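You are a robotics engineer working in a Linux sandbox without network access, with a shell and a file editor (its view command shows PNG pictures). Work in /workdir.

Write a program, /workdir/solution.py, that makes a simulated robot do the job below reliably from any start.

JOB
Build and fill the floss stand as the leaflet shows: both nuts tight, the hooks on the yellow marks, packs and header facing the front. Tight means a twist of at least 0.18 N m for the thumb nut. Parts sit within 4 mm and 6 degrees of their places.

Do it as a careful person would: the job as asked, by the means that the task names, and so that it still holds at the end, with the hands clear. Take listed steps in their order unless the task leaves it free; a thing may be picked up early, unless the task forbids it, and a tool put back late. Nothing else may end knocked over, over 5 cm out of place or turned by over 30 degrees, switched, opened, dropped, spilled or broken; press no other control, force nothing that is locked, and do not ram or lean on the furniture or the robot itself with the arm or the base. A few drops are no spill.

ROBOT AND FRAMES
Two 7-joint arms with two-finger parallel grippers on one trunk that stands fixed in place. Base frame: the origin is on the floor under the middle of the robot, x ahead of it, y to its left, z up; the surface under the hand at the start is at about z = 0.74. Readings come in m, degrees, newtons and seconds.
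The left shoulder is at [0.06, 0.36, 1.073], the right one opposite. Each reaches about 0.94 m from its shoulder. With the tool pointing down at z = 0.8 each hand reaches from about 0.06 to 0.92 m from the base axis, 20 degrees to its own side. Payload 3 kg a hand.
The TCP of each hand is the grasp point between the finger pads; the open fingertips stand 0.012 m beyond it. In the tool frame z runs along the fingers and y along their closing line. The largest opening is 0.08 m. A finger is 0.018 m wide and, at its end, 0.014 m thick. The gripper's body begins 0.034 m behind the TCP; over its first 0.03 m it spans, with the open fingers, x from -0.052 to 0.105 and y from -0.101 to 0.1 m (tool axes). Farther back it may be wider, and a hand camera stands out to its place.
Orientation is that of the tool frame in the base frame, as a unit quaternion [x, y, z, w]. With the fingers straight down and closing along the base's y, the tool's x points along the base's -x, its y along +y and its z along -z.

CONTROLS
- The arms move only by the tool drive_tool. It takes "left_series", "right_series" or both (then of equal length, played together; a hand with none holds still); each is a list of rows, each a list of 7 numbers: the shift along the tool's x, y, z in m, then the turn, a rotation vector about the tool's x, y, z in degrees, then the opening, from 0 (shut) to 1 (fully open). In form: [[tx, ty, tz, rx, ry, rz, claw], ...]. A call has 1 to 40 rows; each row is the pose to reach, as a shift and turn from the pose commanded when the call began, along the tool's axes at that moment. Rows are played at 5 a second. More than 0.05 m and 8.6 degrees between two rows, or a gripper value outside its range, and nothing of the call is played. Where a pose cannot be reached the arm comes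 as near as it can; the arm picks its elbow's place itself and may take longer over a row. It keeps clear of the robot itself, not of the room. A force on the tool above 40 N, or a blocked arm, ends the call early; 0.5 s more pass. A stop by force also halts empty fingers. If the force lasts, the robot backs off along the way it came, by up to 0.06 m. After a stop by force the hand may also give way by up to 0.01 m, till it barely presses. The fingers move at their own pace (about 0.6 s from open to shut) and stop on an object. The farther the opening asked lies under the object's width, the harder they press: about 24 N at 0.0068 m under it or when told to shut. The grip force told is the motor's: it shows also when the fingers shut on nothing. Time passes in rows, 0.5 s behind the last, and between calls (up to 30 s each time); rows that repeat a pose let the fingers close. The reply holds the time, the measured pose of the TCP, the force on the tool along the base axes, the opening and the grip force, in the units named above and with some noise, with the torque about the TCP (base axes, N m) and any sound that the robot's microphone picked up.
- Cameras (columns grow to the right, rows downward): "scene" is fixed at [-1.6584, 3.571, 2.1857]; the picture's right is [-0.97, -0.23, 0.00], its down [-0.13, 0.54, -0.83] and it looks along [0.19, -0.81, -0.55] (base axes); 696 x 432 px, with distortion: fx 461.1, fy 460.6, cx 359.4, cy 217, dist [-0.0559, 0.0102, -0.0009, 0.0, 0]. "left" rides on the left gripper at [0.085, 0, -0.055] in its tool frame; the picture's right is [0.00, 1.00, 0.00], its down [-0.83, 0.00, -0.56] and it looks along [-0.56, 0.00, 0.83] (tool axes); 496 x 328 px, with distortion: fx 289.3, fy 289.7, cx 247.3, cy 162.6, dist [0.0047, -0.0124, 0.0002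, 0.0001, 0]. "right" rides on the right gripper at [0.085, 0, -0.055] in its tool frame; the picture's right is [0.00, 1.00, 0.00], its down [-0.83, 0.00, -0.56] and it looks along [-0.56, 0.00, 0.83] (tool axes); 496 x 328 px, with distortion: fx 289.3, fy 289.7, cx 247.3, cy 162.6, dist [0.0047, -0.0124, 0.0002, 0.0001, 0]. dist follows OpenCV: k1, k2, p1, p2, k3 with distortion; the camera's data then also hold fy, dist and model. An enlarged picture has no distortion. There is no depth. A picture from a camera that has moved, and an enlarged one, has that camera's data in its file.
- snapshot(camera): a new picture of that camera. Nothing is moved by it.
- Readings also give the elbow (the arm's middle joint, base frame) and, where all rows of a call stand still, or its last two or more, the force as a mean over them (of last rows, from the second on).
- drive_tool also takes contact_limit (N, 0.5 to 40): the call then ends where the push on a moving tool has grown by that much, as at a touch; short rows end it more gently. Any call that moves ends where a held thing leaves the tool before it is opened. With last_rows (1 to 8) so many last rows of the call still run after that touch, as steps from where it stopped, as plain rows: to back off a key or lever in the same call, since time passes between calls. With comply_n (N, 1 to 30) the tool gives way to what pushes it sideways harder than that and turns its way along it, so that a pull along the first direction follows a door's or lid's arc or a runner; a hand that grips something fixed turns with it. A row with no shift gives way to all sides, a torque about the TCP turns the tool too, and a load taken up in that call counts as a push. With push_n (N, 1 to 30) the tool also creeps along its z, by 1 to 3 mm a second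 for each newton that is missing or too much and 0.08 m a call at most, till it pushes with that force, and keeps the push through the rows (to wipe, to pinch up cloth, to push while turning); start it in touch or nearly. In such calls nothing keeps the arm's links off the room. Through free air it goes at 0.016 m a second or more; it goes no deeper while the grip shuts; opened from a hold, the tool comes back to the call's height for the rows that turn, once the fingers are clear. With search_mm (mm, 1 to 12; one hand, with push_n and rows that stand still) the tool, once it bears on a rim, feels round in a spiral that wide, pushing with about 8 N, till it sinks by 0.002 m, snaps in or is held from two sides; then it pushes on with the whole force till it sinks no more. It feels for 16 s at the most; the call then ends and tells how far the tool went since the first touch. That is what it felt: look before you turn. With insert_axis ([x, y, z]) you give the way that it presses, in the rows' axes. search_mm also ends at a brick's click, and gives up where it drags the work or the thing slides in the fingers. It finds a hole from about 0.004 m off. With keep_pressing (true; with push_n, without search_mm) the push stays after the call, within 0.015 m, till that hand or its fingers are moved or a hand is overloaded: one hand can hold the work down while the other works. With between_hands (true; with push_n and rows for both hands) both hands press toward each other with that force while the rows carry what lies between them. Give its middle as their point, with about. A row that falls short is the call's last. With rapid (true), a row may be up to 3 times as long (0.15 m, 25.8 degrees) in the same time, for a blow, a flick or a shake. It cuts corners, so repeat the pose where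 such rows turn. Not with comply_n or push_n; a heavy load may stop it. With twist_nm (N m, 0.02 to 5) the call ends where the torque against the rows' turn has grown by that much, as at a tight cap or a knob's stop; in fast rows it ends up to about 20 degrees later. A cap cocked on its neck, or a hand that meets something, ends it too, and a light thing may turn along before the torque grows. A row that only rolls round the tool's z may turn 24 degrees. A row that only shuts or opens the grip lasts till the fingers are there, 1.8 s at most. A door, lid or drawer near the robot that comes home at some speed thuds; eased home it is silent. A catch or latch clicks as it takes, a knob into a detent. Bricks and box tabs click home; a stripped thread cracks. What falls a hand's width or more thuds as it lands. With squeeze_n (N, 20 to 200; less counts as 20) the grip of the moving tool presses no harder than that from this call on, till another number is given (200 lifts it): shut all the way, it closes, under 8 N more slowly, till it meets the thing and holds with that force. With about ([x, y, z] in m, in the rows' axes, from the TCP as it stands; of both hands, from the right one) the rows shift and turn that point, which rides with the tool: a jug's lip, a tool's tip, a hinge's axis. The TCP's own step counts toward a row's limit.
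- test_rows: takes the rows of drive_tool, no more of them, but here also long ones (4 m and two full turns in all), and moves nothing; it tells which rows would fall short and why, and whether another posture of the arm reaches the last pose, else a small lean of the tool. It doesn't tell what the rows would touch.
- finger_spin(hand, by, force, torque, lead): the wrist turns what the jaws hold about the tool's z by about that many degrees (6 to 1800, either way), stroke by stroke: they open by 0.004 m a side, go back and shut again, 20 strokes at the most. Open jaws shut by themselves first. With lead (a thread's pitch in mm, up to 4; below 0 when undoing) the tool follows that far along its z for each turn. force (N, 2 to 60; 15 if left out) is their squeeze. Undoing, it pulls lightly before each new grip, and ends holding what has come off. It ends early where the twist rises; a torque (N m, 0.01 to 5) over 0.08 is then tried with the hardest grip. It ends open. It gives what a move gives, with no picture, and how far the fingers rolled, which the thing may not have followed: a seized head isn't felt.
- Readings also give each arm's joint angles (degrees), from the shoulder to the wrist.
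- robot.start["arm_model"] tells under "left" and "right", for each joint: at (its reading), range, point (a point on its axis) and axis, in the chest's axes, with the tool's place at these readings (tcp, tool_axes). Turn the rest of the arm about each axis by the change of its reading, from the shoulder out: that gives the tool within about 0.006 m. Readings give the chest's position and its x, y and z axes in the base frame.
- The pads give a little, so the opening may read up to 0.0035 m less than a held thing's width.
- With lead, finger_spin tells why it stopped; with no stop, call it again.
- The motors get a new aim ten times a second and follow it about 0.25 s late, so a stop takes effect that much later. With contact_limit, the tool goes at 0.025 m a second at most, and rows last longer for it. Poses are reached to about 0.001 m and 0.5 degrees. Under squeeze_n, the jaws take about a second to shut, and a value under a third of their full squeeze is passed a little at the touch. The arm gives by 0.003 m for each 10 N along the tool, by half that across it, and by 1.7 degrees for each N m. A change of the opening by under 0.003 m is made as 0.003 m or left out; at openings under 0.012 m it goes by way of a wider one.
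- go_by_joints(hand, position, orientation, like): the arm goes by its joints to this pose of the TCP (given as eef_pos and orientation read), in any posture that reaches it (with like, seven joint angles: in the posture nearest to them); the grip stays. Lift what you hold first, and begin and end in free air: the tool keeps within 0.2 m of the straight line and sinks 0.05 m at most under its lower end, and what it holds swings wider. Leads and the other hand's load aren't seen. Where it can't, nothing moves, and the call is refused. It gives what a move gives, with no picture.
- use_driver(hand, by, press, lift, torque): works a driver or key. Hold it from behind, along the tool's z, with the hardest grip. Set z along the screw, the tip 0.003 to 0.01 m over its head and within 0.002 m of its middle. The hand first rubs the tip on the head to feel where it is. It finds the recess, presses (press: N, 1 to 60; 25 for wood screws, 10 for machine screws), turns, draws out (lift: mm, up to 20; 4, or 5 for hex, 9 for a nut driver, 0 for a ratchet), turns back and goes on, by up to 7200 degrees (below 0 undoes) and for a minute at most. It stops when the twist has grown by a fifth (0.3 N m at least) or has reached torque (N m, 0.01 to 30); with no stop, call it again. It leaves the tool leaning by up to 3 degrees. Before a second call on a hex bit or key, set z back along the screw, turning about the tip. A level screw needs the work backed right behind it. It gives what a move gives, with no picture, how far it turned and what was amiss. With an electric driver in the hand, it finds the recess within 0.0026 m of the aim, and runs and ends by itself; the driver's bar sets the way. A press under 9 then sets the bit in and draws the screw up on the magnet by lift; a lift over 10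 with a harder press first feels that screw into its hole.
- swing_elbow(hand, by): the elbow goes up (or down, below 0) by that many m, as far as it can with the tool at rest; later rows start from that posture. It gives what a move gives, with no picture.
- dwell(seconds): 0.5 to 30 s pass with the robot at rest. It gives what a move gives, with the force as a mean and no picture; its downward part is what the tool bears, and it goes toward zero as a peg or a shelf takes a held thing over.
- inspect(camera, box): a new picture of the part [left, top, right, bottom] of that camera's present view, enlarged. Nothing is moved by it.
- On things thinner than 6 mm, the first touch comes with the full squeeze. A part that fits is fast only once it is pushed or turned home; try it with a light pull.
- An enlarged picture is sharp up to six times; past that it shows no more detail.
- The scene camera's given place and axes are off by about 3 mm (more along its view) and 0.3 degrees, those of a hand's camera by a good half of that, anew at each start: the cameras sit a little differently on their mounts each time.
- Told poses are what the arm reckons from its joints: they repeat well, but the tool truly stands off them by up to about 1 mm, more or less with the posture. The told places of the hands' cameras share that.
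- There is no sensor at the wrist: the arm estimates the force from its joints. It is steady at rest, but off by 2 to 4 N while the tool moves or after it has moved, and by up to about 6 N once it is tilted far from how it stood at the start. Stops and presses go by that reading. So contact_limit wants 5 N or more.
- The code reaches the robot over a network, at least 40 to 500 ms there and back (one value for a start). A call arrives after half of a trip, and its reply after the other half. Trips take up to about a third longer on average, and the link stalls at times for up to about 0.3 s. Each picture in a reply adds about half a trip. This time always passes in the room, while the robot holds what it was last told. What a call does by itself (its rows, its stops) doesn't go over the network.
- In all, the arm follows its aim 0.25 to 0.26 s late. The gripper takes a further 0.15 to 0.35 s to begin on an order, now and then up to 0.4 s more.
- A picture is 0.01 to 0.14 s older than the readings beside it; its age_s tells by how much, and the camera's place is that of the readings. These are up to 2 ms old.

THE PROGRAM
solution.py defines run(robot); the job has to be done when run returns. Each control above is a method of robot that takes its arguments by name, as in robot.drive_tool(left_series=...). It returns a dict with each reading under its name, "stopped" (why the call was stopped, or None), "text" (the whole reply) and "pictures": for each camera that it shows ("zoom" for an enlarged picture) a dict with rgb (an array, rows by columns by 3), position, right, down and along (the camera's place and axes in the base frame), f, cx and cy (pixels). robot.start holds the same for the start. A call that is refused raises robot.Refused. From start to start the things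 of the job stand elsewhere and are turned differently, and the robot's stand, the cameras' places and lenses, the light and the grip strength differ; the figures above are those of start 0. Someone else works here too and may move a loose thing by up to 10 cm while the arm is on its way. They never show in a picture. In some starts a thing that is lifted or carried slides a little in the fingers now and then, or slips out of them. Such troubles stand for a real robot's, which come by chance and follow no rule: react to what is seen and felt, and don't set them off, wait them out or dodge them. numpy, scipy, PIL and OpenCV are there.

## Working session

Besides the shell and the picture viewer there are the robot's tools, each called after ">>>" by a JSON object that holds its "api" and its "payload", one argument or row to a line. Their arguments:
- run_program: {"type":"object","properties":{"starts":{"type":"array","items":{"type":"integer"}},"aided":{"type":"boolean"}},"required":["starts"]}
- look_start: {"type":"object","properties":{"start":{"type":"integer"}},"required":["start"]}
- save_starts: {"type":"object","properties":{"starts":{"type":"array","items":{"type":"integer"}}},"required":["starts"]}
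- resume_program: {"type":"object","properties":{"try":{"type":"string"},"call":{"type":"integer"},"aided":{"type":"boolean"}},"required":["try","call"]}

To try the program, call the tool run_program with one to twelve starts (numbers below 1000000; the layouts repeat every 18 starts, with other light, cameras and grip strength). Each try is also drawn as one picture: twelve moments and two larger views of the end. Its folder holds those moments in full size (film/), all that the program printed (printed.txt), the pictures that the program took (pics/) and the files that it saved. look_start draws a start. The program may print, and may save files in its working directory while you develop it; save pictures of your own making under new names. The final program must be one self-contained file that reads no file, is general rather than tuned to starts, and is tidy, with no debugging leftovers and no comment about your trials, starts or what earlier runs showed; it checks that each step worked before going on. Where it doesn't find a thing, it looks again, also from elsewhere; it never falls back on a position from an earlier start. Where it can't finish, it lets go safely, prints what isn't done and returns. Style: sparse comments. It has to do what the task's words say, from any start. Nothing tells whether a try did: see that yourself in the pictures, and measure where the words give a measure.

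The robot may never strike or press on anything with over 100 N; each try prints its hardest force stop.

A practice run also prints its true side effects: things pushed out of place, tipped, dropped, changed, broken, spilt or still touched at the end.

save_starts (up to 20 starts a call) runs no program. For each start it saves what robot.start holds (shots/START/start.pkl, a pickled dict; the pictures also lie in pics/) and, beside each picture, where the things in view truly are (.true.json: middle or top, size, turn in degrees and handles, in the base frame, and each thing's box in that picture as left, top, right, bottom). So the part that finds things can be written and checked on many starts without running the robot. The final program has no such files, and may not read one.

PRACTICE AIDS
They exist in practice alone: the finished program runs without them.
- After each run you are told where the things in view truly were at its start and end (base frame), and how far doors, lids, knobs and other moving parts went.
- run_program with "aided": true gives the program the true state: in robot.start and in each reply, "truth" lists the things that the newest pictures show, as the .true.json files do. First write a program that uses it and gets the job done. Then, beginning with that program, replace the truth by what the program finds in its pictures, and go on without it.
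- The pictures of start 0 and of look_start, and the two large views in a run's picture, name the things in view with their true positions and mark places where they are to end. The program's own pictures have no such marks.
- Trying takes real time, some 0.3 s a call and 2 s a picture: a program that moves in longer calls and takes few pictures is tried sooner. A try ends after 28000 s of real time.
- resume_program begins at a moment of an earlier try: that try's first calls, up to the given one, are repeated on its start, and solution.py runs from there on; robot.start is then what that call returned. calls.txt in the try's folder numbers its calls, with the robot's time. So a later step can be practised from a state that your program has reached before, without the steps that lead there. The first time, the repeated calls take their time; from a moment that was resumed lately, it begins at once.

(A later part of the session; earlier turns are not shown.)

View /workdir/v/st0.png

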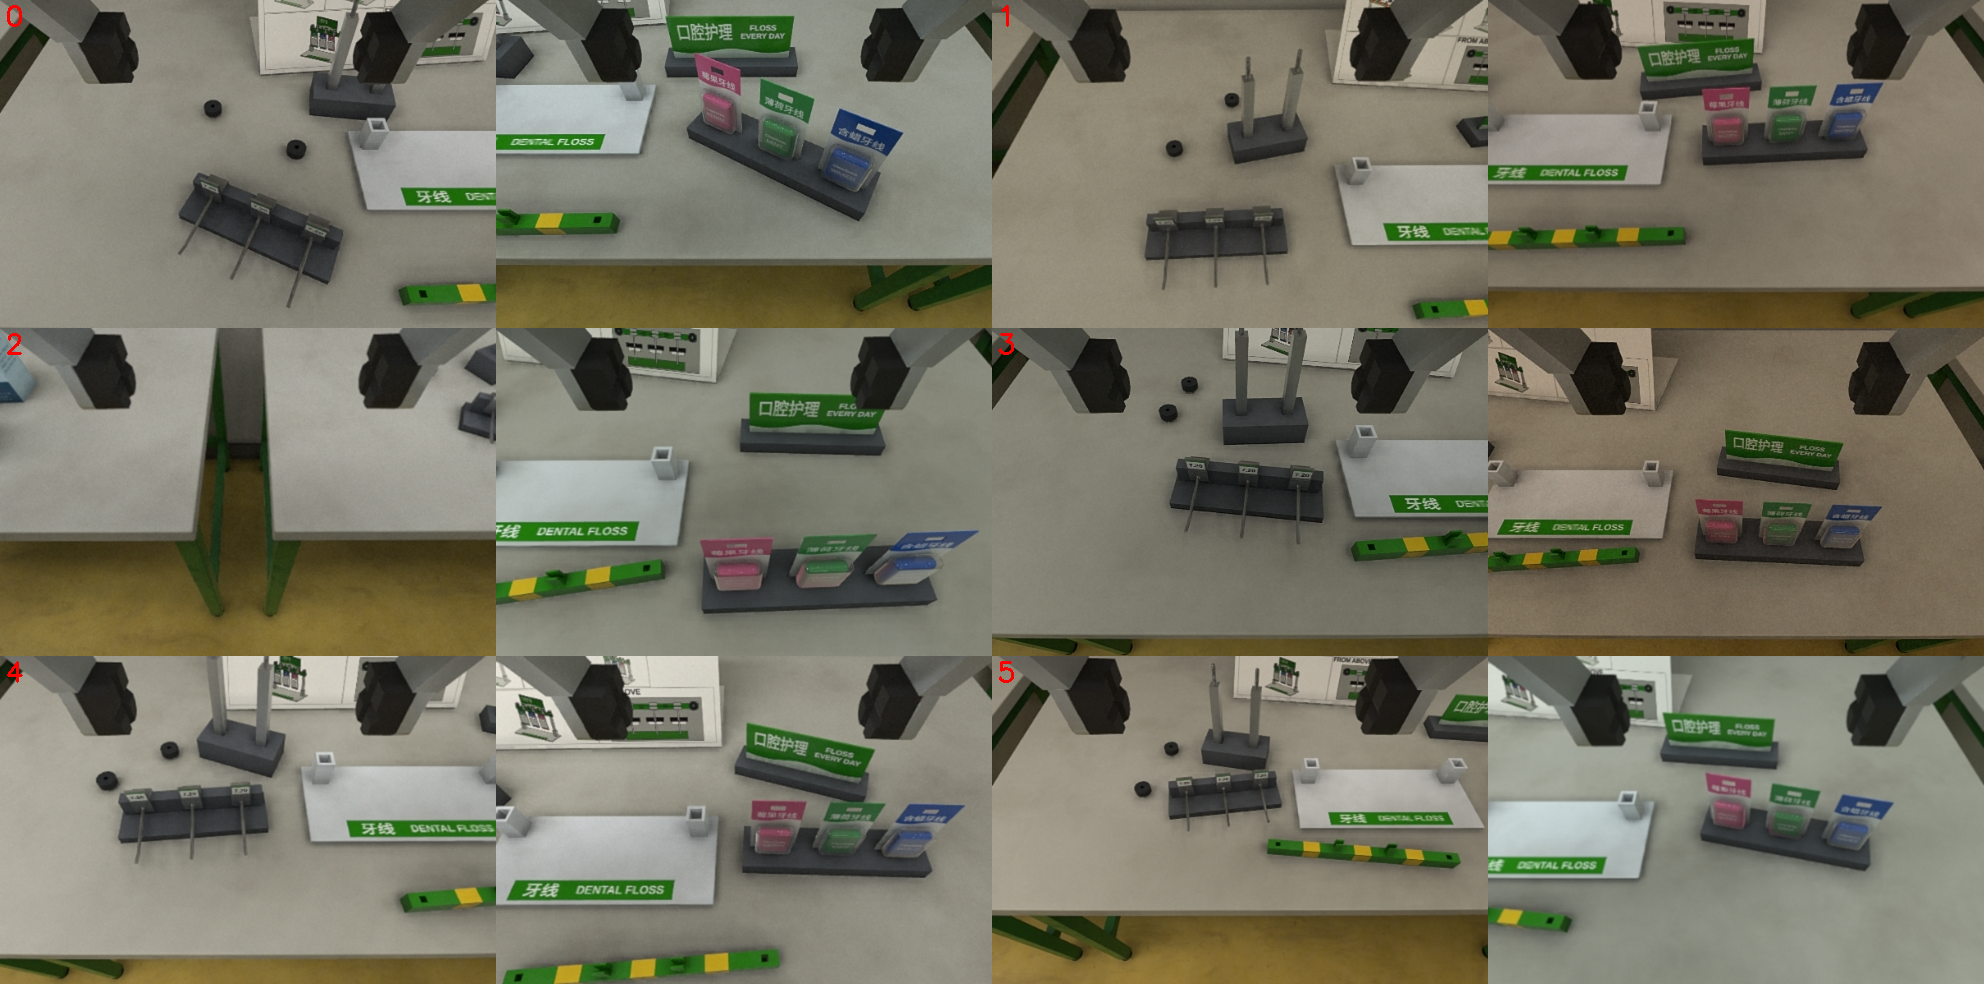

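View /workdir/v/st1.png

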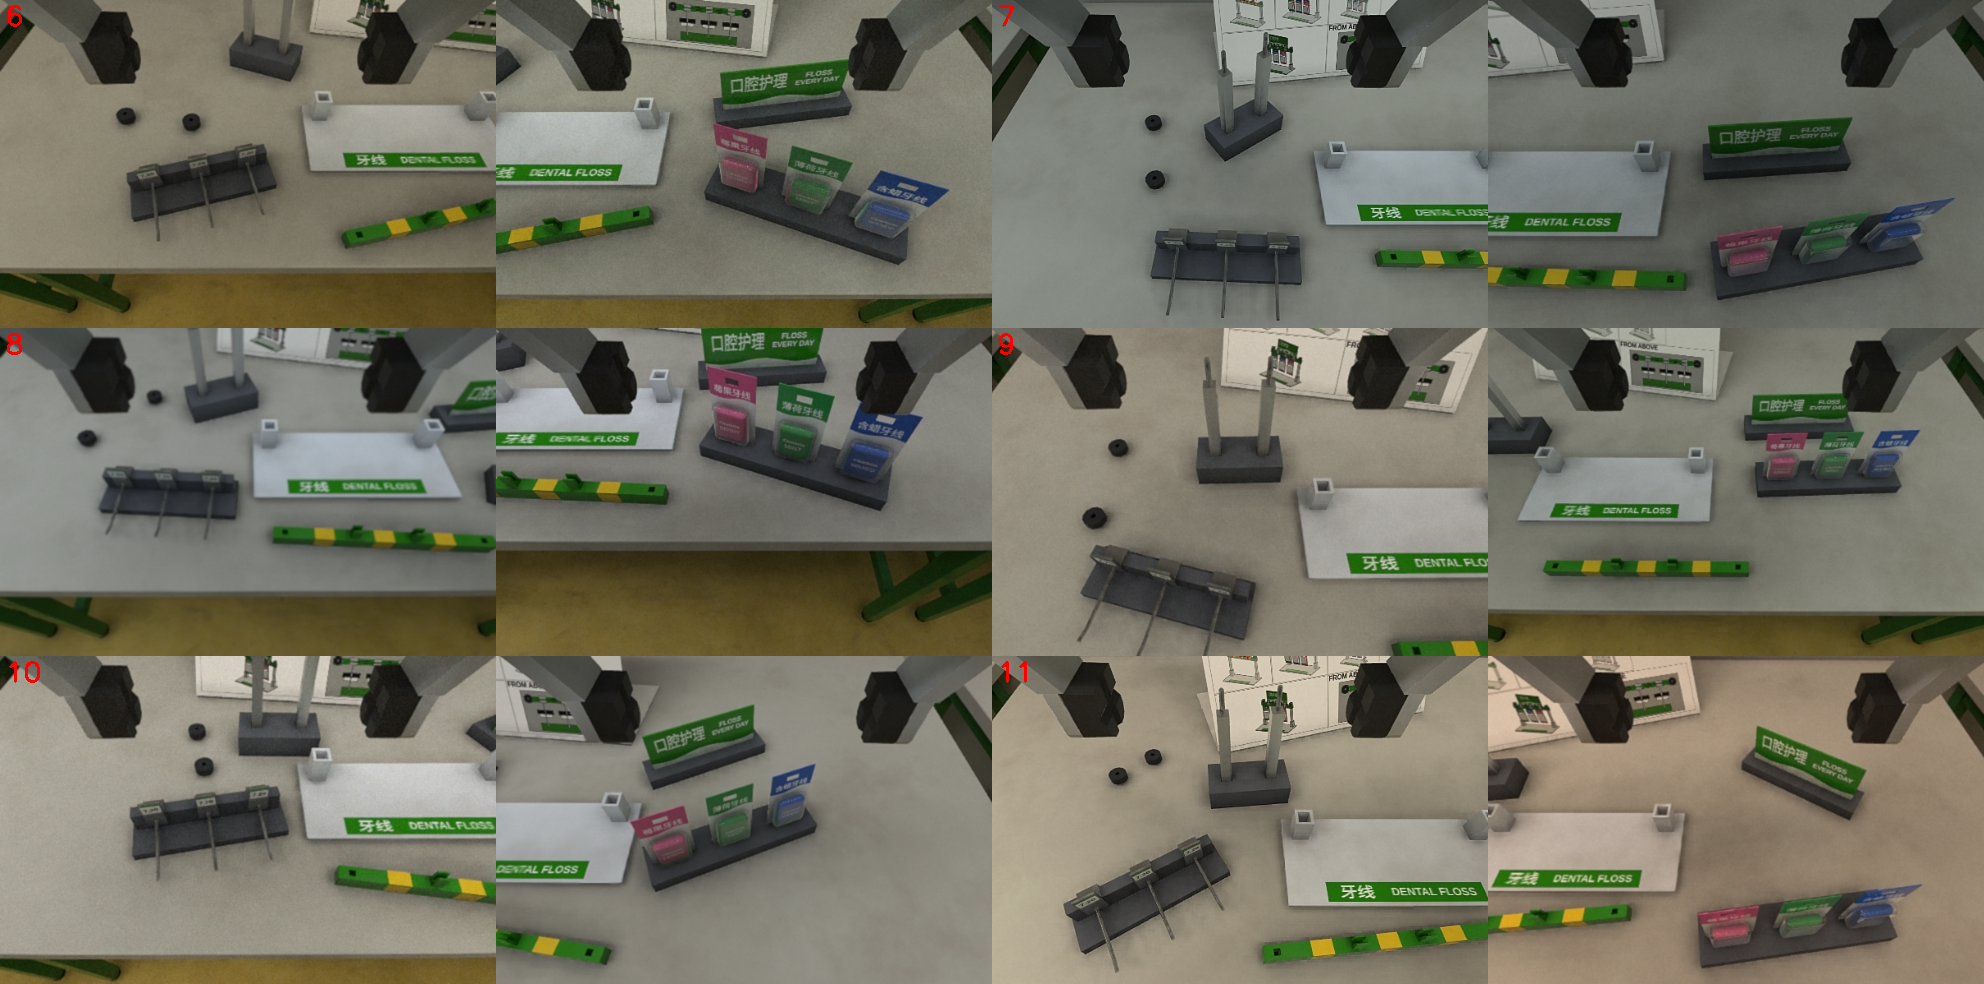

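View /workdir/v/st2.png

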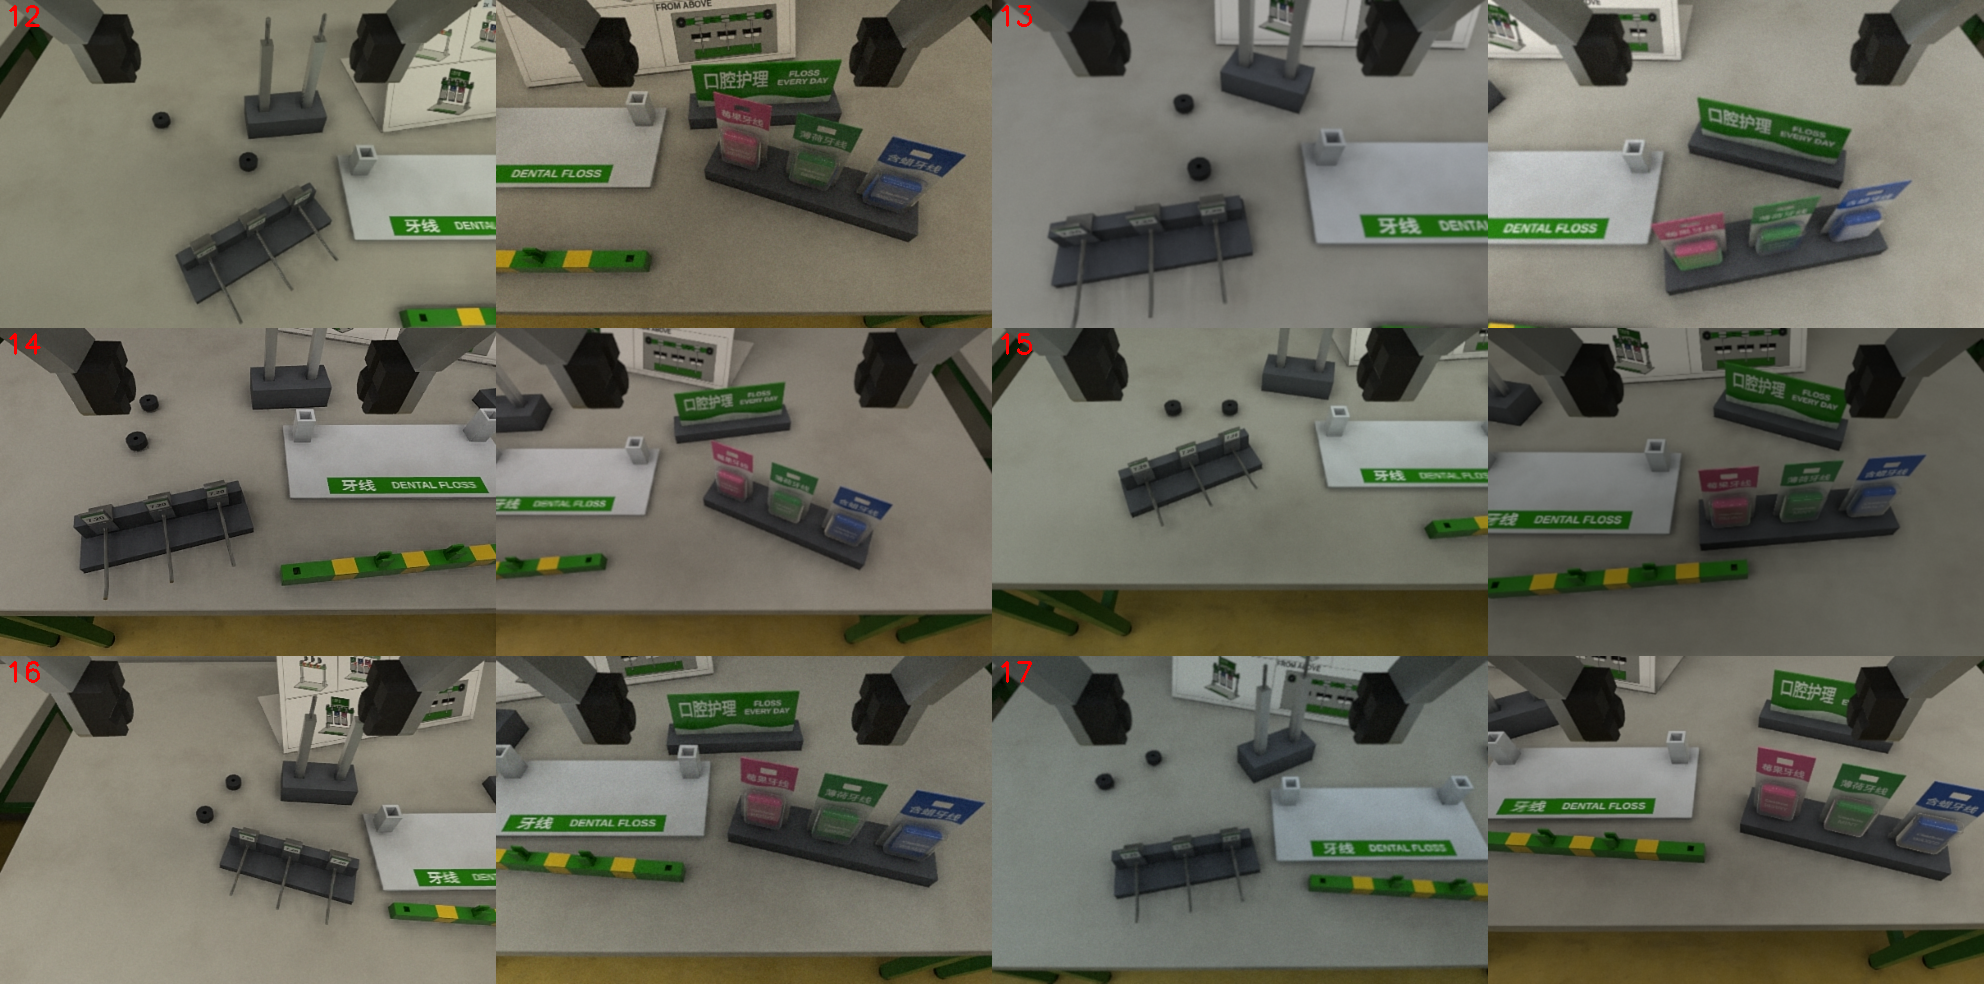

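```bash
cd /workdir; python -c "
import json,collections,numpy as np
R=collections.defaultdict(list)
for s in range(18):
    seen=set()
    for c in ('left','right','scene'):
        for x in json.load(open(f'shots/{s}/pics/000_{c}.true.json'))['things']:
            k=(x['name'],tuple(x['centre']))
            if k in seen: continue
            seen.add(k); R[x['name']].append((s,*x['centre'],x['yaw'],*x['size']))
            if set(x)-{'name','centre','size','yaw','tilt','foot_top_z','box'}: print(x)
for k,v in R.items():
    v=np.array(v); print(k,len(v),v[:,1:].min(0),v[:,1:].max(0))
for k in ('cross bar','post block','hook holder','pack holder','header holder','thumb nut'):
    print(k); print(np.array(R[k])[:,:5].round(3).tolist())
"
```

```text
stand post 36 [ 8.11e-01  1.03e-01  8.31e-01 -1.13e+02  1.50e-02  1.50e-02  1.71e-01] [ 9.19e-01  2.91e-01  8.31e-01 -5.40e+01  1.50e-02  1.50e-02  1.71e-01]
cross bar 18 [ 5.62e-01 -1.03e-01  7.59e-01 -9.80e+01  2.80e-01  1.60e-02  3.80e-02] [ 6.23e-01  6.50e-02  7.59e-01 -7.80e+01  2.80e-01  1.60e-02  3.80e-02]
display hook 52 [ 5.80e-01  2.04e-01  7.80e-01 -1.17e+02  2.40e-02  9.70e-02  4.40e-02] [ 7.06e-01  3.94e-01  7.80e-01 -5.90e+01  2.40e-02  9.70e-02  4.40e-02]
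mint floss pack 18 [ 6.06e-01 -3.49e-01  8.00e-01 -1.21e+02  5.60e-02  1.50e-02  1.12e-01] [ 7.37e-01 -2.91e-01  8.00e-01 -6.70e+01  5.60e-02  1.50e-02  1.12e-01]
waxed floss pack 18 [ 5.94e-01 -4.26e-01  8.00e-01 -1.21e+02  5.60e-02  1.50e-02  1.12e-01] [ 7.47e-01 -3.67e-01  8.00e-01 -6.70e+01  5.60e-02  1.50e-02  1.12e-01]
berry floss pack 18 [ 5.95e-01 -2.77e-01  8.00e-01 -1.21e+02  5.60e-02  1.50e-02  1.12e-01] [ 7.36e-01 -2.13e-01  8.00e-01 -6.70e+01  5.60e-02  1.50e-02  1.12e-01]
header card 18 [ 7.77e-01 -3.48e-01  7.84e-01 -1.23e+02  1.80e-01  3.00e-03  8.00e-02] [ 9.01e-01 -1.85e-01  7.84e-01 -6.40e+01  1.80e-01  3.00e-03  8.00e-02]
thumb nut 34 [ 7.31e-01  2.30e-01  7.48e-01 -1.26e+02  2.80e-02  2.80e-02  1.60e-02] [ 9.38e-01  4.31e-01  7.48e-01 -5.30e+01  2.80e-02  2.80e-02  1.60e-02]
pack holder 18 [ 6.13e-01 -3.53e-01  7.50e-01 -1.21e+02  2.35e-01  6.00e-02  2.00e-02] [ 7.45e-01 -2.90e-01  7.50e-01 -6.70e+01  2.35e-01  6.00e-02  2.00e-02]
hook holder 17 [ 6.16e-01  2.69e-01  7.60e-01 -1.14e+02  1.90e-01  6.00e-02  4.00e-02] [ 7.24e-01  3.36e-01  7.60e-01 -5.90e+01  1.90e-01  6.00e-02  4.00e-02]
header holder 12 [ 7.77e-01 -3.48e-01  7.50e-01 -1.11e+02  2.05e-01  5.00e-02  2.00e-02] [ 9.01e-01 -1.85e-01  7.50e-01 -8.10e+01  2.05e-01  5.00e-02  2.00e-02]
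post block 9 [ 8.19e-01  1.36e-01  7.58e-01 -1.12e+02  1.20e-01  6.00e-02  3.60e-02] [ 8.67e-01  2.57e-01  7.58e-01 -7.80e+01  1.20e-01  6.00e-02  3.60e-02]
stand base 15 [ 7.25e-01  0.00e+00  7.64e-01 -9.00e+01  3.00e-01  1.30e-01  4.80e-02] [ 7.25e-01  0.00e+00  7.64e-01 -9.00e+01  3.00e-01  1.30e-01  4.80e-02]
cross bar
[[0.0, 0.562, -0.005, 0.759, -89.0], [1.0, 0.582, -0.051, 0.759, -88.0], [2.0, 0.609, -0.001, 0.759, -81.0], [3.0, 0.623, 0.021, 0.759, -86.0], [4.0, 0.59, -0.083, 0.759, -86.0], [5.0, 0.612, 0.065, 0.759, -95.0], [6.0, 0.588, -0.016, 0.759, -78.0], [7.0, 0.61, -0.05, 0.759, -91.0], [8.0, 0.592, -0.014, 0.759, -93.0], [9.0, 0.583, -0.07, 0.759, -90.0], [10.0, 0.592, -0.016, 0.759, -98.0], [11.0, 0.618, 0.044, 0.759, -85.0], [12.0, 0.573, -0.025, 0.759, -90.0], [13.0, 0.571, -0.031, 0.759, -93.0], [14.0, 0.575, 0.029, 0.759, -85.0], [15.0, 0.604, -0.103, 0.759, -85.0], [16.0, 0.621, 0.008, 0.759, -94.0], [17.0, 0.617, -0.03, 0.759, -94.0]]
post block
[[0.0, 0.85, 0.137, 0.758, -97.0], [1.0, 0.84, 0.257, 0.758, -78.0], [3.0, 0.819, 0.255, 0.758, -88.0], [4.0, 0.823, 0.239, 0.758, -112.0], [9.0, 0.834, 0.231, 0.758, -89.0], [10.0, 0.843, 0.176, 0.758, -91.0], [11.0, 0.849, 0.197, 0.758, -84.0], [12.0, 0.863, 0.225, 0.758, -84.0], [14.0, 0.867, 0.136, 0.758, -87.0]]
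hook holder
[[0.0, 0.64, 0.285, 0.76, -114.0], [1.0, 0.677, 0.333, 0.76, -88.0], [3.0, 0.696, 0.28, 0.76, -96.0], [4.0, 0.699, 0.299, 0.76, -85.0], [5.0, 0.724, 0.274, 0.76, -82.0], [6.0, 0.641, 0.298, 0.76, -75.0], [7.0, 0.616, 0.287, 0.76, -92.0], [8.0, 0.663, 0.269, 0.76, -93.0], [9.0, 0.648, 0.311, 0.76, -104.0], [10.0, 0.682, 0.27, 0.76, -79.0], [11.0, 0.681, 0.319, 0.76, -59.0], [12.0, 0.662, 0.272, 0.76, -60.0], [13.0, 0.664, 0.313, 0.76, -80.0], [14.0, 0.622, 0.295, 0.76, -75.0], [15.0, 0.683, 0.336, 0.76, -64.0], [16.0, 0.699, 0.278, 0.76, -107.0], [17.0, 0.657, 0.271, 0.76, -79.0]]
pack holder
[[0.0, 0.657, -0.325, 0.75, -121.0], [1.0, 0.732, -0.321, 0.75, -87.0], [2.0, 0.62, -0.302, 0.75, -88.0], [3.0, 0.656, -0.32, 0.75, -93.0], [4.0, 0.73, -0.303, 0.75, -92.0], [5.0, 0.727, -0.35, 0.75, -102.0], [6.0, 0.63, -0.335, 0.75, -110.0], [7.0, 0.638, -0.337, 0.75, -80.0], [8.0, 0.64, -0.307, 0.75, -112.0], [9.0, 0.745, -0.343, 0.75, -87.0], [10.0, 0.724, -0.29, 0.75, -67.0], [11.0, 0.613, -0.304, 0.75, -82.0], [12.0, 0.664, -0.333, 0.75, -110.0], [13.0, 0.658, -0.29, 0.75, -80.0], [14.0, 0.657, -0.353, 0.75, -115.0], [15.0, 0.682, -0.303, 0.75, -85.0], [16.0, 0.656, -0.301, 0.75, -105.0], [17.0, 0.638, -0.331, 0.75, -106.0]]
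header holder
[[0.0, 0.84, -0.264, 0.75, -90.0], [2.0, 0.831, -0.325, 0.75, -92.0], [3.0, 0.793, -0.331, 0.75, -99.0], [5.0, 0.901, -0.251, 0.75, -95.0], [6.0, 0.797, -0.32, 0.75, -81.0], [7.0, 0.777, -0.302, 0.75, -86.0], [8.0, 0.83, -0.273, 0.75, -85.0], [12.0, 0.785, -0.287, 0.75, -87.0], [13.0, 0.786, -0.289, 0.75, -107.0], [15.0, 0.861, -0.297, 0.75, -111.0], [16.0, 0.84, -0.185, 0.75, -87.0], [17.0, 0.838, -0.348, 0.75, -108.0]]
thumb nut
[[0.0, 0.752, 0.23, 0.748, -121.0], [0.0, 0.832, 0.354, 0.748, -110.0], [1.0, 0.938, 0.316, 0.748, -64.0], [1.0, 0.823, 0.41, 0.748, -91.0], [3.0, 0.918, 0.376, 0.748, -82.0], [3.0, 0.845, 0.403, 0.748, -53.0], [4.0, 0.758, 0.431, 0.748, -120.0], [4.0, 0.822, 0.351, 0.748, -105.0], [5.0, 0.739, 0.417, 0.748, -91.0], [5.0, 0.843, 0.38, 0.748, -119.0], [6.0, 0.762, 0.43, 0.748, -114.0], [6.0, 0.748, 0.325, 0.748, -62.0], [7.0, 0.848, 0.422, 0.748, -87.0], [7.0, 0.731, 0.4, 0.748, -96.0], [8.0, 0.775, 0.423, 0.748, -75.0], [8.0, 0.88, 0.331, 0.748, -114.0], [9.0, 0.864, 0.419, 0.748, -126.0], [9.0, 0.74, 0.421, 0.748, -126.0], [10.0, 0.78, 0.286, 0.748, -111.0], [10.0, 0.859, 0.304, 0.748, -73.0], [11.0, 0.872, 0.407, 0.748, -114.0], [11.0, 0.915, 0.358, 0.748, -86.0], [12.0, 0.857, 0.422, 0.748, -108.0], [12.0, 0.775, 0.281, 0.748, -56.0], [13.0, 0.857, 0.305, 0.748, -81.0], [13.0, 0.748, 0.275, 0.748, -110.0], [14.0, 0.755, 0.359, 0.748, -118.0], [14.0, 0.838, 0.357, 0.748, -120.0], [15.0, 0.819, 0.287, 0.748, -109.0], [15.0, 0.818, 0.381, 0.748, -119.0], [16.0, 0.855, 0.361, 0.748, -64.0], [16.0, 0.787, 0.405, 0.748, -92.0], [17.0, 0.803, 0.421, 0.748, -68.0], [17.0, 0.858, 0.35, 0.748, -104.0]]
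```

```bash
cd /workdir; cat > lib0.py <<'EOF'
import numpy as np, cv2, pickle, json
from scipy.spatial.transform import Rotation as Rot

DOWN = np.array([[-1.,0,0],[0,1,0],[0,0,-1]])
def rz(d): return Rot.from_euler('z', d, degrees=True).as_matrix()
def ry(d): return Rot.from_euler('y', d, degrees=True).as_matrix()
def rx(d): return Rot.from_euler('x', d, degrees=True).as_matrix()
def ori(yaw=0, pitch=0, roll=0):
    # pitch>0: fingers point forward
    return rz(yaw) @ ry(-pitch) @ rx(roll) @ DOWN

class Bot:
    def __init__(s, robot):
        s.r = robot; s.last = robot.start; s.n=0
        s.p={};s.R={};s.g={}
        for h in ('left','right'):
            s.sync(h); s.g[h]=min(1,s.last[h+'_width']/0.08)
    def sync(s,h):
        s.p[h]=np.array(s.last[h+'_eef_pos']); s.R[h]=Rot.from_quat(s.last[h+'_orientation']).as_matrix()
    def move(s,h,p=None,R=None,g=None,step=0.04,hold=0,**kw):
        p=s.p[h] if p is None else np.array(p,float); R=s.R[h] if R is None else R
        g=s.g[h] if g is None else g
        d=s.R[h].T@(p-s.p[h]); rv=Rot.from_matrix(s.R[h].T@R).as_rotvec(degrees=True)
        n=int(max(1,np.ceil(np.linalg.norm(d)/step),np.ceil(np.linalg.norm(rv)/8)))
        rows=[[*(d*(i/n)),*(rv*(i/n)),g] for i in range(1,n+1)]
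        rows+= [rows[-1]]*hold
        rows=[[float(x) for x in r] for r in rows]
        s.last=s.r.drive_tool(**{h+'_series':rows},**kw)
        s.g[h]=g
        if s.last['stopped']:
            print('STOPPED',s.last['stopped']); s.sync(h)
        else:
            s.p[h]=p;s.R[h]=R
        e=np.array(s.last[h+'_eef_pos'])-p
        print(h,'move',np.round(p,4),'err',np.round(e*1000,1),'F',s.last[h+'_ft_force'],'w',s.last[h+'_width'], 'j',s.last[h+'_joint angles'])
        return s.last
    def save(s,name,pic):
        cv2.imwrite(name+'.png',pic['rgb'][::-1,::-1,::-1]); pickle.dump(pic,open(name+'.pkl','wb'))
    def snap(s,h,name):
        r=s.r.snapshot(camera=h); s.save(name,r['pictures'][h]); return r
    def zoom(s,h,box,name):
        r=s.r.inspect(camera=h,box=[int(b) for b in box]); s.save(name,r['pictures']['zoom']); return r
EOF
cat > body.py <<'EOF'
def run(robot):
    b=Bot(robot)
    r=b.move('right',[0.55,-0.4,1.05],ori(0,0))
    print(r['text']); print(r.keys(), r['pictures'].keys())
    r=b.move('left',[0.85,0.05,1.08],ori(0,20))
    r=b.snap('left','leaf')
    print(r['text'])
    r=b.zoom('left',[0,0,496,328],'z0')
    print(r['text']); print({k:(v if k!='rgb' else v.shape) for k,v in r['pictures']['zoom'].items()})
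    r=b.zoom('left',[124,82,372,246],'z1')
    print({k:(v if k!='rgb' else v.shape) for k,v in r['pictures']['zoom'].items()})
    r=b.zoom('left',[200,100,280,180],'z2')
    print({k:(v if k!='rgb' else v.shape) for k,v in r['pictures']['zoom'].items()})
    r=b.zoom('left',[100,100,400,150],'z3')
    print({k:(v if k!='rgb' else v.shape) for k,v in r['pictures']['zoom'].items()})
EOF
cat lib0.py body.py > solution.py
```

```text
(no output)
```

>>> {"api": "run_program", "payload": {
  "starts": [1],
  "aided": true
}}

```text
start 1: the program ran to its end; ended at 5 s after 7 calls; force stops 0; side effects: none; picture: runs/002_start1/film.png
truly, at the start (base frame, m): stand post middle [0.833, 0.29, 0.831], turned -78.0 degrees; stand post middle [0.847, 0.225, 0.831], turned -78.0 degrees; cross bar middle [0.582, -0.051, 0.759], turned -88.0 degrees; display hook middle [0.648, 0.394, 0.78], turned -88.0 degrees; display hook middle [0.65, 0.332, 0.78], turned -88.0 degrees; display hook middle [0.653, 0.27, 0.78], turned -88.0 degrees; mint floss pack middle [0.724, -0.321, 0.8], turned -87.0 degrees; waxed floss pack middle [0.729, -0.401, 0.8], turned -87.0 degrees; berry floss pack middle [0.72, -0.241, 0.8], turned -87.0 degrees; header card middle [0.867, -0.192, 0.784], turned -83.0 degrees; thumb nut middle [0.938, 0.316, 0.748], turned -64.0 degrees; thumb nut middle [0.823, 0.41, 0.748], turned -91.0 degrees; hook holder middle [0.677, 0.333, 0.76], turned -88.0 degrees; pack holder middle [0.732, -0.321, 0.75], turned -87.0 degrees; post block middle [0.84, 0.257, 0.758], turned -78.0 degrees; stand base middle [0.725, 0.0, 0.764], turned -90.0 degrees
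truly, at the end (base frame, m): stand post middle [0.833, 0.29, 0.831], turned -78.0 degrees; stand post middle [0.847, 0.225, 0.831], turned -78.0 degrees; cross bar middle [0.582, -0.051, 0.759], turned -88.0 degrees; mint floss pack middle [0.724, -0.321, 0.8], turned -87.0 degrees; waxed floss pack middle [0.729, -0.401, 0.8], turned -87.0 degrees; berry floss pack middle [0.72, -0.241, 0.8], turned -87.0 degrees; header card middle [0.867, -0.192, 0.784], turned -83.0 degrees; thumb nut middle [0.938, 0.316, 0.748], turned -64.0 degrees; stand base middle [0.725, 0.0, 0.764], turned -90.0 degrees; pack holder middle [0.732, -0.321, 0.75], turned -87.0 degrees; leaflet middle [1.068, -0.102, 0.873], turned -95.0 degrees; post block middle [0.84, 0.257, 0.758], turned -78.0 degrees; header holder middle [0.867, -0.192, 0.75], turned -83.0 degrees
, 0.0, 0.7] w 0.08 j [-0.7, -8.2, -4.0, 131.2, -0.5, 57.0, -4.4]
time_s: 1.4
left_eef_pos: [0.6151, 0.2997, 1.0788]
left_orientation: [0.001, 1.0, 0.0, 0.0]
left_ft_force: [0.3, -0.6, 0.1]
left_ft_torque: [0.15, 0.05, 0.07]
left_width: 0.08
left_finger_force: 0.0
left_joint angles: [2.3, 1.5, 3.9, 115.5, -0.1, 63.0, 6.2]
left_elbow: [0.15, 0.3511, 1.387]
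right_eef_pos: [0.5497, -0.4004, 1.0502]
right_orientation: [0.0, 1.0, 0.002, -0.001]
right_ft_force: [-0.3, 0.0, 0.7]
right_ft_torque: [-0.16, -0.06, 0.11]
right_width: 0.08
right_finger_force: 0.0
right_joint angles: [-0.7, -8.2, -4.0, 131.2, -0.5, 57.0, -4.4]
right_elbow: [0.096, -0.3659, 1.397]
right joints allow a turn about the tool's z of: [120.0, -200.0]
chest position: [0.0, 0.0002, 1.0731]
chest axes: [[1.0, 0.0, 0.0], [0.0, 1.0, -0.0002], [0.0, 0.0002, 1.0]]
dict_keys(['stopped', 'text', 'time_s', 'left_eef_pos', 'left_orientation', 'left_ft_force', 'left_ft_torque', 'left_width', 'left_finger_force', 'left_joint angles', 'left_elbow', 'right_eef_pos', 'right_orientation', 'right_ft_force', 'right_ft_torque', 'right_width', 'right_finger_force', 'right_joint angles', 'right_elbow', "right joints allow a turn about the tool's z of", 'chest position', 'chest axes', 'truth', 'pictures']) dict_keys([])
left move [0.85 0.05 1.08] err [-1.3  0.7 -0.7] F [1.7, -1.6, 0.7] w 0.08 j [21.6, 60.5, 4.7, 28.5, -12.3, 72.9, 25.3]
taken
0.98 times; it has an f, cx and cy of its own
{'position': array([0.7503, 0.0499, 1.1008]), 'right': array([-0.0044,  1.    , -0.0049]), 'down': array([0.586 , 0.0066, 0.8103]), 'along': array([ 8.104e-01,  7.000e-04, -5.860e-01]), 'f': 283.8, 'cx': 247.3, 'cy': 160.7, 'age_s': 0.037, 'rgb': (324, 496, 3)}
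{'position': array([0.7503, 0.05  , 1.1009]), 'right': array([-0.0044,  1.    , -0.0051]), 'down': array([0.5859, 0.0068, 0.8103]), 'along': array([ 8.104e-01,  6.000e-04, -5.859e-01]), 'f': 573.1, 'cx': 246.5, 'cy': 159.3, 'age_s': 0.037, 'rgb': (324, 496, 3)}
{'position': array([0.7503, 0.05  , 1.1009]), 'right': array([-0.0044,  1.    , -0.0052]), 'down': array([0.5859, 0.0068, 0.8103]), 'along': array([ 8.104e-01,  5.000e-04, -5.859e-01]), 'f': 1174.4, 'cx': 277.5, 'cy': 253.6, 'age_s': 0.051, 'rgb': (324, 496, 3)}
{'position': array([0.7503, 0.05  , 1.1009]), 'right': array([-0.0044,  1.    , -0.0052]), 'down': array([0.5859, 0.0068, 0.8103]), 'along': array([ 8.104e-01,  5.000e-04, -5.859e-01]), 'f': 478.4, 'cx': 243.5, 'cy': 224.1, 'age_s': 0.041, 'rgb': (324, 496, 3)}
```

```bash
cd /workdir; ls -R runs/002_start1; cat runs/002_start1/calls.txt; head -5 runs/002_start1/printed.txt
```

```text
runs/002_start1:
calls.txt
film
film.png
leaf.pkl
leaf.png
pics
printed.txt
solution.py
z0.pkl
z0.png
z1.pkl
z1.png
z2.pkl
z2.png
z3.pkl
z3.png

runs/002_start1/film:
00_0s.png
01_0s.png
02_0s.png
03_5s.png
04_5s.png
05_5s.png
06_5s.png
07_5s.png
08_5s.png
09_5s.png
10_5s.png
11_5s.png

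runs/002_start1/pics:
000_left.json
000_left.png
000_right.json
000_right.png
000_scene.json
000_scene.png
003_left.json
003_left.png
004_zoom.json
004_zoom.png
005_zoom.json
005_zoom.png
006_zoom.json
006_zoom.png
007_zoom.json
007_zoom.png
1 1.4 s drive_tool
2 4.3 s drive_tool
3 4.4 s snapshot
4 4.6 s inspect
5 4.8 s inspect
6 5.0 s inspect
7 5.2 s inspect
right move [ 0.55 -0.4   1.05] err [-0.3 -0.4  0.2] F [-0.3, 0.0, 0.7] w 0.08 j [-0.7, -8.2, -4.0, 131.2, -0.5, 57.0, -4.4]
time_s: 1.4
left_eef_pos: [0.6151, 0.2997, 1.0788]
left_orientation: [0.001, 1.0, 0.0, 0.0]
left_ft_force: [0.3, -0.6, 0.1]
```

View /workdir/runs/002_start1/film.png

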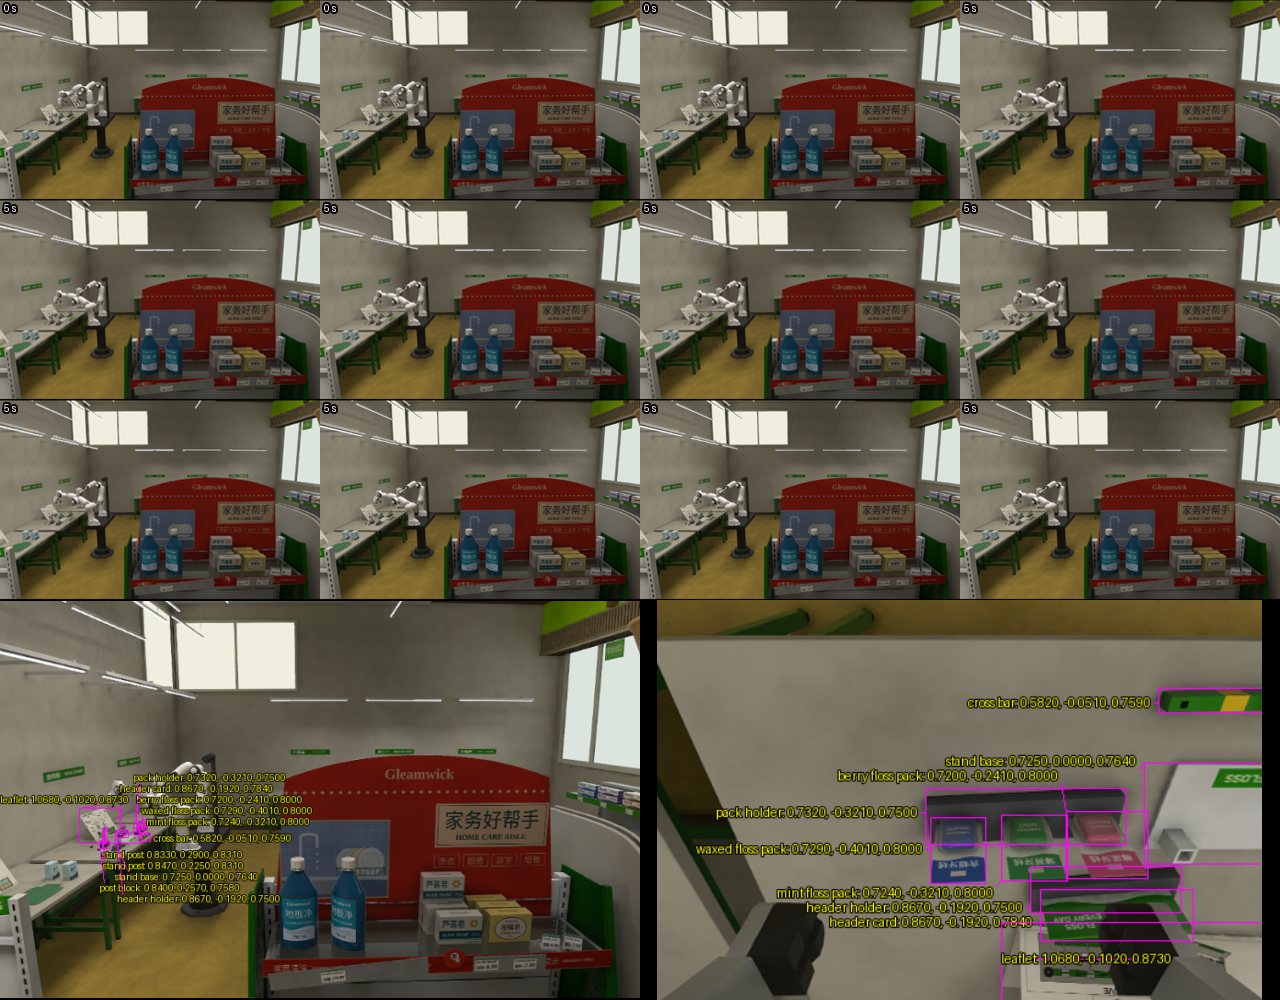

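View /workdir/runs/002_start1/leaf.png

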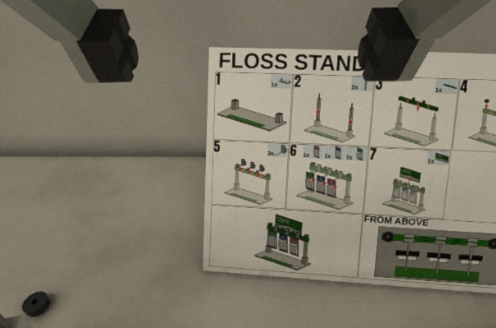

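```bash
cd /workdir; cat >> lib0.py <<'EOF'

def project(pic,P):
    d=np.atleast_2d(P)-pic['position']
    z=d@pic['along']
    return np.stack([pic['cx']+pic['f']*(d@pic['right'])/z, pic['cy']+pic['f']*(d@pic['down'])/z],-1)
CAM=np.array([0.085,0,-0.055])
def campic(b,h):
    R=b.R[h];p=b.p[h]
    return dict(position=p+R@CAM,right=R@[0,1,0],down=R@[-0.826,0,-0.564],along=R@[-0.564,0,0.826],f=289.3,cx=247.3,cy=162.6)
def zoom_at(b,h,P,width,name):
    c=campic(b,h); u=project(c,P)[0]; z=(np.array(P)-c['position'])@c['along']
    w=max(width/z*289.3,82)/2; hh=w*324/496
    u[0]=np.clip(u[0],w,496-w);u[1]=np.clip(u[1],hh,328-hh)
    return b.zoom(h,[u[0]-w,u[1]-hh,u[0]+w,u[1]+hh],name)
def look(b,h,P,dist,yaw,pitch,off=0):
    R=ori(yaw,pitch); al=R@ry(off)@np.array([-0.564,0,0.826])
    return b.move(h,np.array(P)-al*dist-R@CAM,R)
def find(r,name): return [t for t in r['truth'] if t['name']==name]
EOF
cat > body.py <<'EOF'
def run(robot):
    b=Bot(robot)
    r=b.move('right',[0.45,-0.45,1.05],ori(0,0))
    r=b.move('left',[0.8,0.0,1.08],ori(0,20))
    r=b.snap('left','leaf')
    L=find(r,'leaflet')[0];print(L)
    c=np.array(L['centre'])
    r=b.move('left',[0.80,c[1],1.09],ori(0,25))
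    r=b.snap('left','leaf')
    L=find(r,'leaflet')[0];print(L)
    x0,y0,x1,y1=L['box']
    w=(x1-x0)/3;h=(y1-y0)/3
    for i in range(3):
        for j in range(3):
            r=b.zoom('left',[max(0,x1-(j+1)*w-8),max(0,y1-(i+1)*h-5),min(496,x1-j*w+8),min(328,y1-i*h+5)],f'L{i}{j}')
EOF
cat lib0.py body.py > solution.py
```

```text
(no output)
```

>>> {"api": "run_program", "payload": {
  "starts": [1],
  "aided": true
}}

```text
start 1: the program crashed; ended at 6 s after 5 calls; force stops 0; side effects: none; picture: runs/003_start1/film.png
truly, at the start (base frame, m): stand post middle [0.833, 0.29, 0.831], turned -78.0 degrees; stand post middle [0.847, 0.225, 0.831], turned -78.0 degrees; cross bar middle [0.582, -0.051, 0.759], turned -88.0 degrees; display hook middle [0.648, 0.394, 0.78], turned -88.0 degrees; display hook middle [0.65, 0.332, 0.78], turned -88.0 degrees; display hook middle [0.653, 0.27, 0.78], turned -88.0 degrees; mint floss pack middle [0.724, -0.321, 0.8], turned -87.0 degrees; waxed floss pack middle [0.729, -0.401, 0.8], turned -87.0 degrees; berry floss pack middle [0.72, -0.241, 0.8], turned -87.0 degrees; header card middle [0.867, -0.192, 0.784], turned -83.0 degrees; thumb nut middle [0.938, 0.316, 0.748], turned -64.0 degrees; thumb nut middle [0.823, 0.41, 0.748], turned -91.0 degrees; hook holder middle [0.677, 0.333, 0.76], turned -88.0 degrees; pack holder middle [0.732, -0.321, 0.75], turned -87.0 degrees; post block middle [0.84, 0.257, 0.758], turned -78.0 degrees; stand base middle [0.725, 0.0, 0.764], turned -90.0 degrees
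truly, at the end (base frame, m): stand post middle [0.833, 0.29, 0.831], turned -78.0 degrees; stand post middle [0.847, 0.225, 0.831], turned -78.0 degrees; cross bar middle [0.582, -0.051, 0.759], turned -88.0 degrees; mint floss pack middle [0.724, -0.321, 0.8], turned -87.0 degrees; waxed floss pack middle [0.729, -0.401, 0.8], turned -87.0 degrees; berry floss pack middle [0.72, -0.241, 0.8], turned -87.0 degrees; header card middle [0.867, -0.192, 0.784], turned -83.0 degrees; stand base middle [0.725, 0.0, 0.764], turned -90.0 degrees; header holder middle [0.867, -0.192, 0.75], turned -83.0 degrees; leaflet middle [1.068, -0.102, 0.873], turned -95.0 degrees; pack holder middle [0.732, -0.321, 0.75], turned -87.0 degrees
right move [ 0.45 -0.45  1.05] err [-0.1 -0.1  0.3] F [0.2, -0.3, 0.7] w 0.08 j [-3.8, -24.8, -8.9, 147.0, -4.2, 57.5, -9.7]
left move [0.8  0.   1.08] err [ 0.3  0.3 -0.8] F [1.7, -1.2, 1.1] w 0.08 j [24.0, 45.9, 6.7, 54.2, -15.9, 63.1, 33.3]
{'name': 'leaflet', 'centre': [1.068, -0.102, 0.873], 'size': [0.42, 0.193, 0.265], 'yaw': -95.0, 'tilt': 0, 'foot_top_z': [0.74, 1.005]}
left move [ 0.8   -0.102  1.09 ] err [-1.  41.9 -5.2] F [1.8, 0.2, 0.3] w 0.08 j [31.0, 62.3, 4.4, 25.1, -16.7, 73.5, 34.6]
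{'name': 'leaflet', 'centre': [1.068, -0.102, 0.873], 'size': [0.42, 0.193, 0.265], 'yaw': -95.0, 'tilt': 0, 'foot_top_z': [0.74, 1.005]}
Traceback (most recent call last):
  File "solution.py", line 71, in run
    x0,y0,x1,y1=L['box']
                ~^^^^^^^
KeyError: 'box'
```

```bash
cd /workdir; cat > body.py <<'EOF'
def run(robot):
    b=Bot(robot)
    r=b.move('left',[0.5,0.4,1.05],ori(0,0))
    h='right'
    r=b.move(h,[0.8,-0.1,1.1],ori(0,25))
    r=b.snap(h,'leaf')
    L=find(r,'leaflet')[0];print(L)
    c=np.array(L['centre']); Rl=rz(L['yaw']+90)
    for i in range(3):
        for j in range(3):
            P=c+Rl@np.array([(1-i)*0.04,(1-j)*0.135,(1-i)*0.08])
            zoom_at(b,h,P,0.16,f'L{i}{j}')
    T={}
    for t in robot.start['truth']: T.setdefault(t['name'],[]).append(t)
    # right side things
    P=np.array(T['mint floss pack'][0]['centre'])
    look(b,h,P,0.25,0,20); b.snap(h,'packs'); zoom_at(b,h,P,0.17,'pack_z')
    look(b,h,P,0.22,50,10); b.snap(h,'packs2'); zoom_at(b,h,P,0.17,'pack_z2')
    P=np.array(T['cross bar'][0]['centre'])+[0,-0.07,0]
    b.move(h,[0.55,-0.2,1.0],ori(0,0))
    look(b,h,P,0.2,0,0); b.snap(h,'bar'); zoom_at(b,h,P,0.17,'bar_z')
    look(b,h,P+[0,0.03,0],0.2,70,10); b.snap(h,'bar2'); zoom_at(b,h,P+[0,0.03,0],0.08,'bar_z2')
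    P=np.array([0.765,-0.125,0.78])
    look(b,h,P,0.2,0,-15); b.snap(h,'sock'); zoom_at(b,h,P,0.06,'sock_z')
    b.move(h,[0.5,-0.4,1.05],ori(0,0))
    h='left'
    P=np.array(T['display hook'][0]['centre'])
    look(b,h,P,0.2,0,0); b.snap(h,'hook'); zoom_at(b,h,P,0.12,'hook_z')
    look(b,h,P,0.2,-80,20); b.snap(h,'hook2'); zoom_at(b,h,P,0.12,'hook_z2');zoom_at(b,h,P+[0.04,0,0],0.06,'hook_z3')
    b.move(h,[0.6,0.4,1.05],ori(0,0))
    P=np.array(T['stand post'][0]['centre'])
    look(b,h,P,0.27,0,15); b.snap(h,'post'); zoom_at(b,h,P+[0,0,0.07],0.08,'post_z');zoom_at(b,h,P+[0,0,-0.06],0.08,'post_z2')
    P=np.array(T['thumb nut'][1]['centre'])
    look(b,h,P,0.25,0,0); b.snap(h,'nut'); zoom_at(b,h,P,0.06,'nut_z')
EOF
cat lib0.py body.py > solution.py
cat > mont.py <<'EOF'
import sys,cv2,numpy as np,os
out=sys.argv[1]; n=int(sys.argv[2]); fs=sys.argv[3:]
ims=[]
for f in fs:
    a=cv2.imread(f); 
    if '/pics/' in f and 'scene' not in f: a=a[::-1,::-1].copy()
    s=min(496/a.shape[1],328/a.shape[0]); 
    if s<0.98: a=cv2.resize(a,None,fx=s,fy=s,interpolation=cv2.INTER_AREA)
    c=np.zeros((330,498,3),np.uint8); c[:a.shape[0],:a.shape[1]]=a[:330,:498]
    cv2.putText(c,os.path.basename(f)[:-4],(4,322),0,0.5,(0,0,255),1); ims.append(c)
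while len(ims)%n: ims.append(ims[0]*0)
cv2.imwrite(out,np.vstack([np.hstack(ims[i:i+n]) for i in range(0,len(ims),n)]))
EOF
```

```text
(no output)
```

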